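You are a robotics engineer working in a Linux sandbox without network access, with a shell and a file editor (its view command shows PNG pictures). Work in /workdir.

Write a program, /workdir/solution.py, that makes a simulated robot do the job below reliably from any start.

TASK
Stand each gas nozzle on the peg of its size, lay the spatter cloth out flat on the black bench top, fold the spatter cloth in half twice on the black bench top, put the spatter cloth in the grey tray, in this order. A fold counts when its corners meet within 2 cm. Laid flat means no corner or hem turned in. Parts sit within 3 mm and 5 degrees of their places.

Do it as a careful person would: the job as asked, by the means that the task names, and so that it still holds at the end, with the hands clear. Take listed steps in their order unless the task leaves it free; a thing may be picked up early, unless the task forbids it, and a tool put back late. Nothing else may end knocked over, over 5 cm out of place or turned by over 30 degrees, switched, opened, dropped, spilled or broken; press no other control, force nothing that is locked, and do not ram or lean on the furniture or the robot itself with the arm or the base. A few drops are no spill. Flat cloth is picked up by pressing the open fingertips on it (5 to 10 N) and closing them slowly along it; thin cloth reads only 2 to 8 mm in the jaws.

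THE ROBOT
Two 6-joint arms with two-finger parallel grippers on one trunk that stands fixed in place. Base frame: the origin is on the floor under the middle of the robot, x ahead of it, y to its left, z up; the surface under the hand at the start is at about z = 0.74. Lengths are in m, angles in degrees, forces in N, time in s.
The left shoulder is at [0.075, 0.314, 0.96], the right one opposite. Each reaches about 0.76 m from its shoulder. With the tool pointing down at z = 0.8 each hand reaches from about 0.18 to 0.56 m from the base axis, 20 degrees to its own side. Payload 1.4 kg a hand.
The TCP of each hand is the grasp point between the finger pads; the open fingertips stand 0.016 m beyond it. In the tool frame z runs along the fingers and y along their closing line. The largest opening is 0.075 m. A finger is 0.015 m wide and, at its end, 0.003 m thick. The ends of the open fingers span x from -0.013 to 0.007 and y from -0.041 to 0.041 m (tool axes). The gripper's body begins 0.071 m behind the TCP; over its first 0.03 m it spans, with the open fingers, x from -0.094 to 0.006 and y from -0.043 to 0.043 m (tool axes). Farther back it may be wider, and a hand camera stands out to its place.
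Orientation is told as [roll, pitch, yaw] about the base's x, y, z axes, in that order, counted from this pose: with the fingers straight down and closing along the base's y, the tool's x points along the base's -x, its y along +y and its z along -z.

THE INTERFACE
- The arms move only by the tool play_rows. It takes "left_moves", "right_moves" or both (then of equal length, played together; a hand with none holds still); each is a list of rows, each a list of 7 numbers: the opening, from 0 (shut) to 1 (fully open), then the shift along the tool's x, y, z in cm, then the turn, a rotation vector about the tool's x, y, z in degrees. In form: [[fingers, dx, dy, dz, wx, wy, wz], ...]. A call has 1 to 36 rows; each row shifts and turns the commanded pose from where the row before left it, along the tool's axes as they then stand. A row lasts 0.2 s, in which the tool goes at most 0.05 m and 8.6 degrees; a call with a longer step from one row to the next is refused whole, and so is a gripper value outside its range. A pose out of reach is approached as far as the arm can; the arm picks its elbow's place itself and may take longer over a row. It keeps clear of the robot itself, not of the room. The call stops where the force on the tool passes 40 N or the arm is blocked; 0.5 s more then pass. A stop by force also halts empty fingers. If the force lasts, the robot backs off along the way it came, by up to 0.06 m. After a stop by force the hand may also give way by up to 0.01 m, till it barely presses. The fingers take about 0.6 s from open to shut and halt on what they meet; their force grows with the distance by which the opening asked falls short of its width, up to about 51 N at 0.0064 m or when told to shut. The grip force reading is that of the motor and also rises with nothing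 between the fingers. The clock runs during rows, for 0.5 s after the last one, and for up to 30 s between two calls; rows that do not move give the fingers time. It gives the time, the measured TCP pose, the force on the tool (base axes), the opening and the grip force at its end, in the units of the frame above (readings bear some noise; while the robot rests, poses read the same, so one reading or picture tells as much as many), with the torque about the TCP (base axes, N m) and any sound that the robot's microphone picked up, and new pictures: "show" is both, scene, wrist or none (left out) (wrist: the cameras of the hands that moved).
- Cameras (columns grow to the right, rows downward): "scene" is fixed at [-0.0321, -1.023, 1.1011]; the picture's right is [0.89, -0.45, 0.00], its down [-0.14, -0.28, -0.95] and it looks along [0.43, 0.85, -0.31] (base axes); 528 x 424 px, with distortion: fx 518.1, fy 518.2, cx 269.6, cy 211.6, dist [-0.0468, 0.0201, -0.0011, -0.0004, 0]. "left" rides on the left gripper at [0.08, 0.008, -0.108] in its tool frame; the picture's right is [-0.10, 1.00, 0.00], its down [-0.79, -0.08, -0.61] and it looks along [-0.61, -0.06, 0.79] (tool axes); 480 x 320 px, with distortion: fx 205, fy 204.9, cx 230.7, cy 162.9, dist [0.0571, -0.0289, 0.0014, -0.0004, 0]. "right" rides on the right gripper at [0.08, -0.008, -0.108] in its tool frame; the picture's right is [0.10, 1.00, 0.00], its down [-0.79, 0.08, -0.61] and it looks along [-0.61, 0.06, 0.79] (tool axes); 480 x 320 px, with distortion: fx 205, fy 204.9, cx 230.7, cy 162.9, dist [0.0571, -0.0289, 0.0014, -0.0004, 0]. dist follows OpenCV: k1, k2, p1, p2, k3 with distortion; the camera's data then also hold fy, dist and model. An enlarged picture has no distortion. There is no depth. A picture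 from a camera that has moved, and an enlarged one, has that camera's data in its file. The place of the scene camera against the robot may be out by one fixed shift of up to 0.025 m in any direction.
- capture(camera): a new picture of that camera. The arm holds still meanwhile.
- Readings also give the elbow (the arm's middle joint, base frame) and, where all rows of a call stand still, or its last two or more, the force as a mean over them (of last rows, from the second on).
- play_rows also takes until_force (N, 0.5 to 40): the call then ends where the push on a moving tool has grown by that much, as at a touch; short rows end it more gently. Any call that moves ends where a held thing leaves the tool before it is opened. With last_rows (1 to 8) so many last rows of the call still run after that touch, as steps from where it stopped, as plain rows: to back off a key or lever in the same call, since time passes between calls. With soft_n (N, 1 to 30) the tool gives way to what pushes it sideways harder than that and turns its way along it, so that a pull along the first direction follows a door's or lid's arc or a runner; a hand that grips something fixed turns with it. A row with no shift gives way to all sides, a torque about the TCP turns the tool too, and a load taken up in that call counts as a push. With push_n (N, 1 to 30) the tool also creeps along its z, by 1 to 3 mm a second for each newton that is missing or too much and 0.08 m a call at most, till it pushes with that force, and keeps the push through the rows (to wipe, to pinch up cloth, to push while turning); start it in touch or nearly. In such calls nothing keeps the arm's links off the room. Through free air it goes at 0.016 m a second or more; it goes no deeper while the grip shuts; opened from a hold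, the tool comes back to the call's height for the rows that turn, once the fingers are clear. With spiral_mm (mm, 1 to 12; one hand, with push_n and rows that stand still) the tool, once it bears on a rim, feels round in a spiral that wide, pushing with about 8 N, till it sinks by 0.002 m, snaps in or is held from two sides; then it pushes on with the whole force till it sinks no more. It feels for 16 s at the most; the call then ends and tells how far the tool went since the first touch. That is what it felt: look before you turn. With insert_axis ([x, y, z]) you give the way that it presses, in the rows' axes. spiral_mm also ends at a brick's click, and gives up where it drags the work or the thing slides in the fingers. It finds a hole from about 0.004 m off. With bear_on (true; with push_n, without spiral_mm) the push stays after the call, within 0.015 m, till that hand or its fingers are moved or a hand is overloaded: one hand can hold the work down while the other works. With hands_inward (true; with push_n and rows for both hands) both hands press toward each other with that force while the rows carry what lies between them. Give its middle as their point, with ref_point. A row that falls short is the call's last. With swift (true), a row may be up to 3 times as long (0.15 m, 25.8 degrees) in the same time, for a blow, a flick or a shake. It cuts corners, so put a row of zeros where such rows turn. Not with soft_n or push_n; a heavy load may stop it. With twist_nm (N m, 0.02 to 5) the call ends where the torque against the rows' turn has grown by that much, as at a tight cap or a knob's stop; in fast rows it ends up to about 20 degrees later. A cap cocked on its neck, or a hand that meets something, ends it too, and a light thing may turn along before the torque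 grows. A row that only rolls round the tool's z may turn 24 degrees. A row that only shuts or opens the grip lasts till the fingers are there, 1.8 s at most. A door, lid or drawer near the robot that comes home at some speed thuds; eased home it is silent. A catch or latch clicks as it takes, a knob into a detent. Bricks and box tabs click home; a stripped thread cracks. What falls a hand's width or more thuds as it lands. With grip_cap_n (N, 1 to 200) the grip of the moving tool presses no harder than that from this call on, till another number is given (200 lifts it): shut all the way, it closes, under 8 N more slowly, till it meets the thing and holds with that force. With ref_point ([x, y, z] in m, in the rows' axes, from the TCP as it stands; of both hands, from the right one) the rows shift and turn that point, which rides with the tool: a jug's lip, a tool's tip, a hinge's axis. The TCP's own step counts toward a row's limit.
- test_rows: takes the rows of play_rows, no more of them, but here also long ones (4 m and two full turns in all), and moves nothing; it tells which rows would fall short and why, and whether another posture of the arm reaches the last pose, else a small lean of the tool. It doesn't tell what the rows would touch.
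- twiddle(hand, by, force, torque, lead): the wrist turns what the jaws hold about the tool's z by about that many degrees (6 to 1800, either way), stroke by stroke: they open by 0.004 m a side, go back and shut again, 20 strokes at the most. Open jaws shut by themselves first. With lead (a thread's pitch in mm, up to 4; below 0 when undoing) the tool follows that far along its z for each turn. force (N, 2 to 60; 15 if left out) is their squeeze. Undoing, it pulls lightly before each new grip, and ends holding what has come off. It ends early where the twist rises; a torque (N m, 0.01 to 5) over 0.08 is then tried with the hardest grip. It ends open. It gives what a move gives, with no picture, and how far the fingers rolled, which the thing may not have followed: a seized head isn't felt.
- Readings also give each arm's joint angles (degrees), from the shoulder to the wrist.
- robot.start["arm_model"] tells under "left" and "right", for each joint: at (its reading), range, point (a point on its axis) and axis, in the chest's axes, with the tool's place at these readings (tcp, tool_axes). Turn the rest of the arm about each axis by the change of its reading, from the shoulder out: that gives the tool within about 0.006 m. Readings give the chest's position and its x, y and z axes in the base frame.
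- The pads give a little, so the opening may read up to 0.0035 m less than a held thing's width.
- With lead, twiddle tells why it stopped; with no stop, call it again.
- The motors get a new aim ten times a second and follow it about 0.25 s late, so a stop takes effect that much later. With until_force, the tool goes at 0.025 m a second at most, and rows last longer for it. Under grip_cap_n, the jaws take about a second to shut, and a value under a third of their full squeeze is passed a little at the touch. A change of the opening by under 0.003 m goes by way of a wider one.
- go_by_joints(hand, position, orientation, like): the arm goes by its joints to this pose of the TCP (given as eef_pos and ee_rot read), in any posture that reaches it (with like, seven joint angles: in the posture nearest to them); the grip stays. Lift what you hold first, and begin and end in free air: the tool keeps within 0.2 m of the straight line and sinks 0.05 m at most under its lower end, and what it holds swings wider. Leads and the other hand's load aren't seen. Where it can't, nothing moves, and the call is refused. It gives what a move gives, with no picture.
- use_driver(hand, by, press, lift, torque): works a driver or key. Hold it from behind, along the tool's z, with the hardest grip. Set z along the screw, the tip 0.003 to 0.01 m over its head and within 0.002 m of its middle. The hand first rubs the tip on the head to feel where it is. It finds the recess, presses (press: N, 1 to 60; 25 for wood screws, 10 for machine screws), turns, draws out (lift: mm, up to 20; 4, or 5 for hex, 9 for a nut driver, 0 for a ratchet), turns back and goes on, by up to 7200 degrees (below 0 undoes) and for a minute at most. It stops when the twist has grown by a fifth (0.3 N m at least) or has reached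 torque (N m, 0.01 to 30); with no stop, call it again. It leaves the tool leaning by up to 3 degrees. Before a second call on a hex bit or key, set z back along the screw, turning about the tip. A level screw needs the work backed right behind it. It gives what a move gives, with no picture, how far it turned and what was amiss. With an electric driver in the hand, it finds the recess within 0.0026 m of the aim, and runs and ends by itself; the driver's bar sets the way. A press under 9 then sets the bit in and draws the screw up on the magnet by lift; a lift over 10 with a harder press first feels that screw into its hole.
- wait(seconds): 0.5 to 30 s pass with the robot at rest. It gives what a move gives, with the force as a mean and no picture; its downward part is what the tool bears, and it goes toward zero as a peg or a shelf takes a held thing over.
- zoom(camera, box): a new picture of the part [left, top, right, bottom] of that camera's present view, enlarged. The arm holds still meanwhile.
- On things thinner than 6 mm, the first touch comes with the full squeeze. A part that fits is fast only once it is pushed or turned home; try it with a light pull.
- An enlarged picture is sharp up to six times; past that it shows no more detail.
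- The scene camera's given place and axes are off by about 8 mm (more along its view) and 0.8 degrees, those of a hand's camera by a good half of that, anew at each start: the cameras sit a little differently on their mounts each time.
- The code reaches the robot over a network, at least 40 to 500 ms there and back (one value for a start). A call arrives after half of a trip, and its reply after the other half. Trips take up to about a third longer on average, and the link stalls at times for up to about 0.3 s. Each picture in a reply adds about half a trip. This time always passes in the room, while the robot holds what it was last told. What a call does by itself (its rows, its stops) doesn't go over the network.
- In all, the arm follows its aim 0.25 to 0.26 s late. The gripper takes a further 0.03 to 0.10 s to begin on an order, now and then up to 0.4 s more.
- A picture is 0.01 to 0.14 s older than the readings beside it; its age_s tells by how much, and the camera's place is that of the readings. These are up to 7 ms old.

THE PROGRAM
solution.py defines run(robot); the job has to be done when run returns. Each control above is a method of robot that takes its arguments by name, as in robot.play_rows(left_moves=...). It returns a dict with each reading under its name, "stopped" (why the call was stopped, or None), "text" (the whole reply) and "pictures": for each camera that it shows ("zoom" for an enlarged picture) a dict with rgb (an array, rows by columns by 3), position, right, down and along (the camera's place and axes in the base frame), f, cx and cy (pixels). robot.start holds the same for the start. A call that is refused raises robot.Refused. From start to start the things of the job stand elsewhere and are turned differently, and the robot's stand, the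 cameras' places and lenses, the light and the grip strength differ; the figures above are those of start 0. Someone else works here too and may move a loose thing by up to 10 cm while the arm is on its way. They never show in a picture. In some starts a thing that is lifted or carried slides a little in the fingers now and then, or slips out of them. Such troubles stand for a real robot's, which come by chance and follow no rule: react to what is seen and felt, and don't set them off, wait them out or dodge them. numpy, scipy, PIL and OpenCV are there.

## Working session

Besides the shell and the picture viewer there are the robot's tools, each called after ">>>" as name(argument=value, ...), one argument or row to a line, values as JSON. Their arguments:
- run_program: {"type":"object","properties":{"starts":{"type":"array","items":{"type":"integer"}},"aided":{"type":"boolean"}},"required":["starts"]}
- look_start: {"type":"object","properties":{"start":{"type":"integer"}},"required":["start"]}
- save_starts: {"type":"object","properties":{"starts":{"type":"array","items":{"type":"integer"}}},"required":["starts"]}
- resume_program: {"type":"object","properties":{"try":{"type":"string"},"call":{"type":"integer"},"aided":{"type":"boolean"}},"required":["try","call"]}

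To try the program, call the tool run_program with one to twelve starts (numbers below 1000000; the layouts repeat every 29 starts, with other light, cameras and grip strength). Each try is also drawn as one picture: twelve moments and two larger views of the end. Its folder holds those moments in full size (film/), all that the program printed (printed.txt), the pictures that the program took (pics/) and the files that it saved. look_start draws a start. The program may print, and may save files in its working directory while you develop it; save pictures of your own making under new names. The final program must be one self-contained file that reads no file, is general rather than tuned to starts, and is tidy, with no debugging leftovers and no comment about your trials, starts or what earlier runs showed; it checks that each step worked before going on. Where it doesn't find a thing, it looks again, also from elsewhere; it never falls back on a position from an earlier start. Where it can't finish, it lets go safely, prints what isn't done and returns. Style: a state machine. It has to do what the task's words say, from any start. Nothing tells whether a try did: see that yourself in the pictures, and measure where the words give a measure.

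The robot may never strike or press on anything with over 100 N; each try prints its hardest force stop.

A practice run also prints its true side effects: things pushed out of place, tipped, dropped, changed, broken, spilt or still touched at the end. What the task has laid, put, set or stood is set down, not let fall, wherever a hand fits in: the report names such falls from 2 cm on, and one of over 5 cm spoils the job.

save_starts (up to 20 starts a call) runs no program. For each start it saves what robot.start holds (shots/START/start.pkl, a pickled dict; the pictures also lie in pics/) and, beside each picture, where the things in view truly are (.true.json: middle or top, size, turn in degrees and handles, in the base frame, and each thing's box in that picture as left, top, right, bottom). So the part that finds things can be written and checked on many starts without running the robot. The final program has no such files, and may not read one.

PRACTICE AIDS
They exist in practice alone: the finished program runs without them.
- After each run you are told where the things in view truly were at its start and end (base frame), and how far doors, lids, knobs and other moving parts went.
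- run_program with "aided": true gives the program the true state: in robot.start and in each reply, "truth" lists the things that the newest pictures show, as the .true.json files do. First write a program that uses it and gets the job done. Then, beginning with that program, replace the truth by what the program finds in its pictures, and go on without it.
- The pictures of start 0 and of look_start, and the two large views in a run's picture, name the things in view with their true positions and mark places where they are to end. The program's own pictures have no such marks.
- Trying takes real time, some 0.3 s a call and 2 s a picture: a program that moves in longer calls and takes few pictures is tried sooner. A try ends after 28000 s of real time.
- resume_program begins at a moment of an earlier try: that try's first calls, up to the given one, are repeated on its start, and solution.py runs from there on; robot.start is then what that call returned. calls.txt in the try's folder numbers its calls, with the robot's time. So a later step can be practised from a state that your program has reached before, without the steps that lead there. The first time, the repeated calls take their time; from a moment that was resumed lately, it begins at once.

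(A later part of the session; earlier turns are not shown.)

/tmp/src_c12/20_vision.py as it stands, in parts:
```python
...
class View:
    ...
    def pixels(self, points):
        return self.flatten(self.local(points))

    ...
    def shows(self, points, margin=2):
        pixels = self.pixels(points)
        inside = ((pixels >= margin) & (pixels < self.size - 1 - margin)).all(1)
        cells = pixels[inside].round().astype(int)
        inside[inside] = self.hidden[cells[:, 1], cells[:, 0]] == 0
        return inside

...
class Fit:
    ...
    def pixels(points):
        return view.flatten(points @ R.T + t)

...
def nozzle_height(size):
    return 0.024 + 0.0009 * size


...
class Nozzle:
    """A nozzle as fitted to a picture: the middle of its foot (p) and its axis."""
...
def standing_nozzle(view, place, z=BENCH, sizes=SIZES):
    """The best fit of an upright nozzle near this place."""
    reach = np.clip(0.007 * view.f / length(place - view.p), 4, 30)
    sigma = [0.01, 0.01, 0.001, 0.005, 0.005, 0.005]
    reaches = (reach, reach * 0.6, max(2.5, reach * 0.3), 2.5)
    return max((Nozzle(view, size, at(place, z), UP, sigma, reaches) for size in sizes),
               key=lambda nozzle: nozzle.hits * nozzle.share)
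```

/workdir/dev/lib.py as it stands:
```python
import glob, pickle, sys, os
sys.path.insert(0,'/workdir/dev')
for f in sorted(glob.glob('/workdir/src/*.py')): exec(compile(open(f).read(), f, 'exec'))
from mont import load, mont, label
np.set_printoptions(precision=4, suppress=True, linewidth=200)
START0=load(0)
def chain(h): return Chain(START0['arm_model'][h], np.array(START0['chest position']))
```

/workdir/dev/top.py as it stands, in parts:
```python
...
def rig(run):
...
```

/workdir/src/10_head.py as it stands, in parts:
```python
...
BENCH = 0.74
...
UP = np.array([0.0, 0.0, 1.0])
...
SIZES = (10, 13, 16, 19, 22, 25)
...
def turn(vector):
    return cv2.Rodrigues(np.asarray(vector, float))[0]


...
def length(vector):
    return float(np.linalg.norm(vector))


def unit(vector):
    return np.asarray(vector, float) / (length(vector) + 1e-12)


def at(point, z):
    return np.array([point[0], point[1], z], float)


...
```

View /workdir/view/a.png

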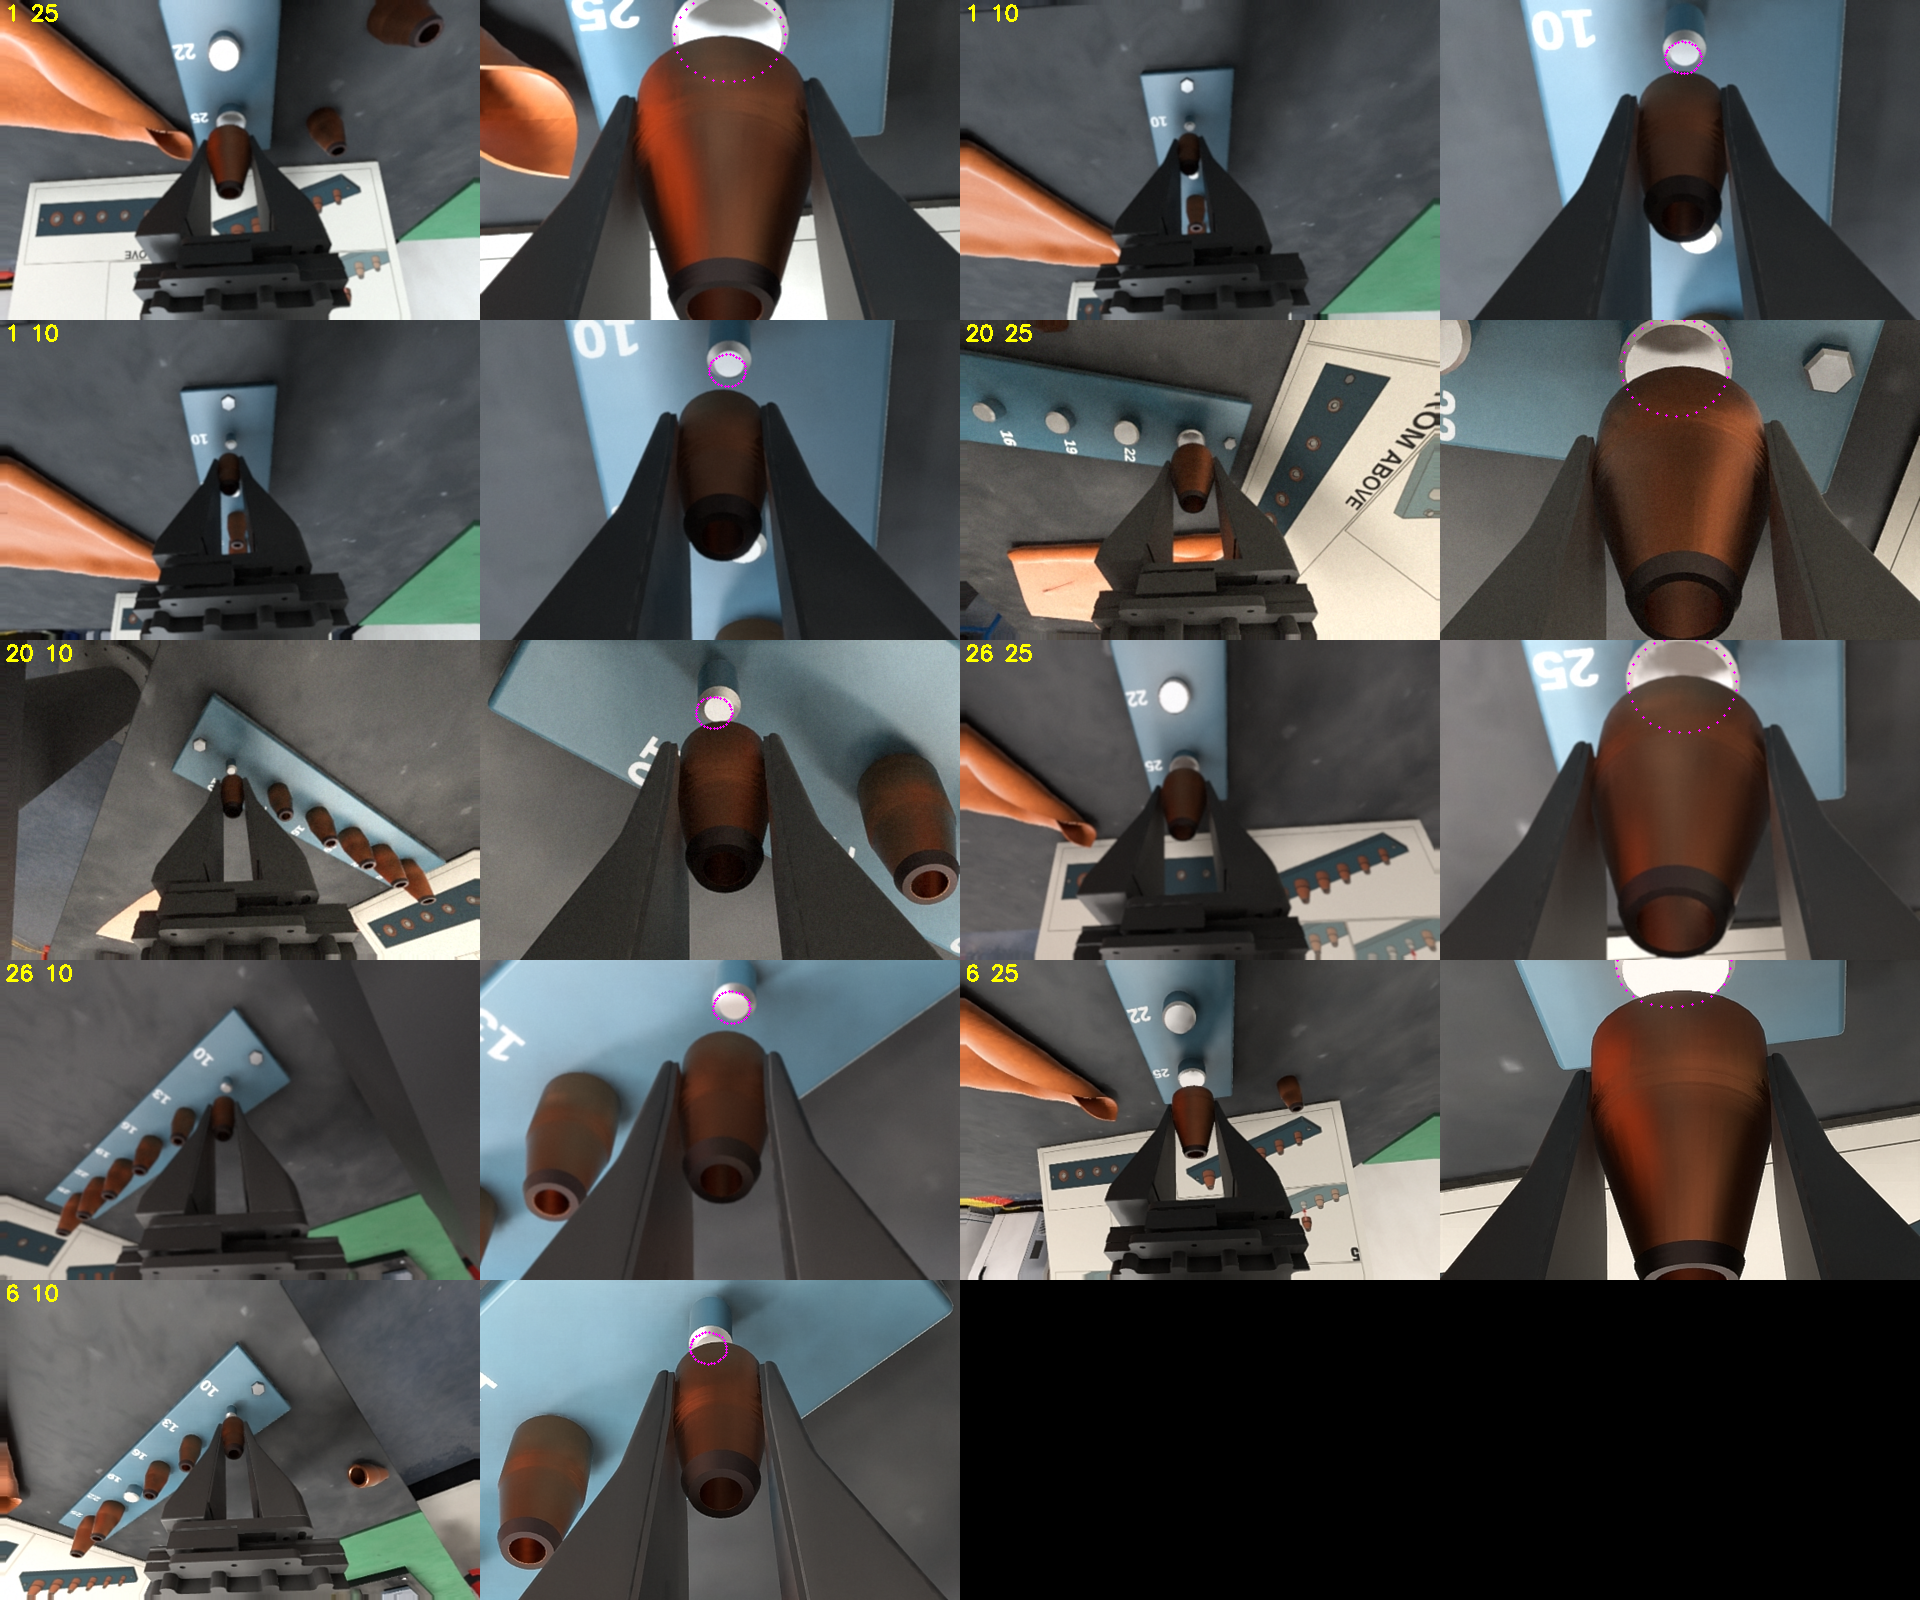

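```bash
cd /workdir; cat > dev/zb.py <<'E'
import sys; __name__='x'; exec(open('/workdir/dev/top.py').read())
NAMES = dict(zip('ten thirteen sixteen nineteen twenty-two twenty-five'.split(),SIZES))
for s in (1,20,26,6):
    P,view,arms,strip=rig(f'042_start{s}'); A=[];B=[]
    for p in P:
        if p['cam']=='left' and p['state']['left_finger_force']<3 and p['truth']:
            v=view(p)
            if p['box'] is None: continue
            for t in p['truth']:
                if 'gas nozzle' in t['name'] and t.get('tilt',0)<3 and abs(t['foot_top_z'][0]-.74)<.001:
                    c=np.array(t['centre']); u=v.pixels(c)[0]
                    if not (v.shows(c)[0] and np.all(np.abs(u-v.size/2)<v.size*.35)): continue
                    n=standing_nozzle(v,c,BENCH,[NAMES[t['name'].split()[0]]])
                    if not n.fits: continue
                    ray=(n.centre-v.p); ray=ray/-ray[2]
                    e=(n.centre-c); e=e[:2]+ray[:2]*e[2]
                    A+= [[1,0,ray[0]],[0,1,ray[1]]]; B+=list(e)
    x,*_=np.linalg.lstsq(np.array(A),np.array(B),rcond=None); print(s,len(B)//2,(x*1000).round(1),(np.std(np.array(A)@x-B)*1000).round(1))
E
python dev/zb.py; grep -h "tips off" runs/079_start*/log.txt | python -c "
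import sys,ast,numpy as np
v=[q[2] for l in sys.stdin for q in ast.literal_eval(l.split('off')[1].strip())]; print(len(v),np.percentile(v,[10,25,50,75,90]))"
```

```text
1 22 [ 1.9 -6.7 -0.8] 1.1
20 25 [-0.6 -2.  -3.8] 0.8
26 23 [-1.1  0.3 -3.7] 0.9
6 18 [ 1.6 -4.8 -0.4] 1.2
131 [-1.  0.  2.  3.  5.]
```

```bash
cd /workdir; cat > dev/aim2.py <<'E'
import sys; __name__='x'; exec(open('/workdir/dev/top.py').read())
NAMES = dict(zip(SIZES,'ten thirteen sixteen nineteen twenty-two twenty-five'.split()))
def tr(p,size):
    t=[t for t in p['truth'] if t['name'].startswith(NAMES[size]+' millimetre gas')]
    return t and t[0]
for extra in (.0033,.0035):
  nozzle_radius=lambda size: size/2000+extra
  E=[]
  for s in (1,20,26,6):
    P,view,arms,strip=rig(f'042_start{s}'); pegs={}
    for p in P:
        for size in SIZES:
            t=tr(p,size) if p['truth'] else None
            if t and abs(t['foot_top_z'][0]-.754)<.0012 and p['state']['left_finger_force']<3: pegs[size]=np.array(t['centre'])-UP*nozzle_height(size)/2
    out=[]
    for i,p in enumerate(P[:-1]):
        q=P[i+1]
        if p['cam']=='left' and p['box'] is None and q['box'] is not None and q['n']==p['n']+1 and 0.01<p['state']['left_gripper_width']<0.034:
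            v=view(p); z=view(q); size=min(SIZES,key=lambda k:length((strip.seat(k)-v.tool_p-v.tool_R[:,2]*.012)[:2]))
            if size not in pegs or not tr(q,size): continue
            fit=strip.fit(v,(0.002,0.008),(6,4,3,2)); ch=fit.x if fit.share>.4 and fit.hits>30 else np.zeros(6)
            seat=v.p+turn(ch[3:]).T@(strip.seat(size)-v.p-ch[:3])
            true=seat+np.array(tr(q,size)['centre'])-pegs[size]
            los=unit(true-z.p); r=[]
            for b in (-.003,.003):
                n=Nozzle(z,size,true+los*b-UP*nozzle_height(size)/2,UP,[.004]*3+[.03,.03,.001],(20,12,7,4,2.5,2.5))
                fw=unit(at(-z.tool_R[:,0],0)); e=n.centre-true; r.append([e@fw,e@np.cross(UP,fw),e[2]])
            r=np.array(r)*1000; E.append(r.mean(0)); out.append(f'{size}:{r[0].round(1).tolist()}{r[1,0].round(1)} {n.share:.2f}')
    print(s,*out,sep=' | ')
  print(extra,np.mean(E,0).round(1),np.std(E,0).round(1))
E
python dev/aim2.py
```

```text
1 | 25:[2.9, -1.6, -2.1]5.4 0.51 | 22:[1.8, -1.8, -0.3]1.9 0.57 | 19:[0.2, -1.1, 0.7]0.4 0.52 | 16:[-2.1, 0.8, 2.7]-1.3 0.62 | 13:[-1.1, 0.0, 2.7]-0.2 0.66
20 | 25:[0.9, -0.5, -2.7]1.2 0.57 | 22:[-0.8, 0.4, 1.0]-0.4 0.63 | 19:[-0.4, 0.8, 1.4]0.4 0.65 | 16:[-1.4, 0.7, 2.2]-1.0 0.67 | 13:[-2.8, -0.1, 4.5]-2.4 0.67 | 10:[-3.1, 1.3, 3.9]-1.8 0.62
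26 | 25:[0.6, -0.7, 0.3]1.2 0.57 | 22:[-1.7, 0.4, 3.9]1.3 0.57 | 19:[-0.4, -0.4, 1.8]-0.2 0.68 | 16:[-1.7, 0.9, 2.8]-0.3 0.58 | 13:[-2.1, 0.3, 3.9]-1.0 0.70 | 10:[-3.1, 0.5, 4.0]-0.7 0.72
6 | 25:[3.9, -0.3, -2.1]4.1 0.68 | 22:[-1.2, -0.1, 2.5]0.9 0.54 | 16:[-0.9, 0.2, 2.2]-0.7 0.68 | 13:[0.6, 0.5, 1.4]0.6 0.77 | 10:[-3.0, 0.8, 3.9]-1.3 0.65
0.0033 [-0.2  0.   1. ] [1.8 0.8 1.9]
1 | 25:[1.1, -1.3, 0.0]6.3 0.51 | 22:[2.3, -1.7, -0.5]2.3 0.55 | 19:[1.3, -1.1, -0.2]0.7 0.58 | 16:[-1.1, 0.7, 1.3]-0.3 0.62 | 13:[-0.5, -0.1, 2.0]0.5 0.70
20 | 25:[1.8, -0.5, -3.8]2.0 0.57 | 22:[0.2, 0.4, 0.2]0.8 0.65 | 19:[0.8, 0.7, 0.4]1.0 0.68 | 16:[-0.3, 0.6, 0.7]0.0 0.69 | 13:[-1.6, -0.2, 2.9]-1.2 0.67 | 10:[-2.6, 1.3, 3.3]-1.5 0.62
26 | 25:[1.7, -0.9, -1.0]2.0 0.64 | 22:[-1.3, 0.4, 3.6]2.3 0.56 | 19:[0.4, -0.4, 1.2]0.4 0.73 | 16:[-0.5, 0.7, 1.3]0.2 0.69 | 13:[-0.9, 0.1, 2.4]-0.2 0.75 | 10:[-2.1, 0.3, 2.5]0.2 0.70
6 | 25:[4.8, -0.4, -2.7]5.0 0.68 | 22:[-0.9, -0.2, 2.4]0.2 0.60 | 16:[0.3, 0.0, 0.7]0.4 0.67 | 13:[1.0, 0.6, 1.3]1.0 0.85 | 10:[-2.4, 0.7, 3.3]-1.0 0.68
0.0035 [ 0.5 -0.   0.3] [1.6 0.7 1.7]
```

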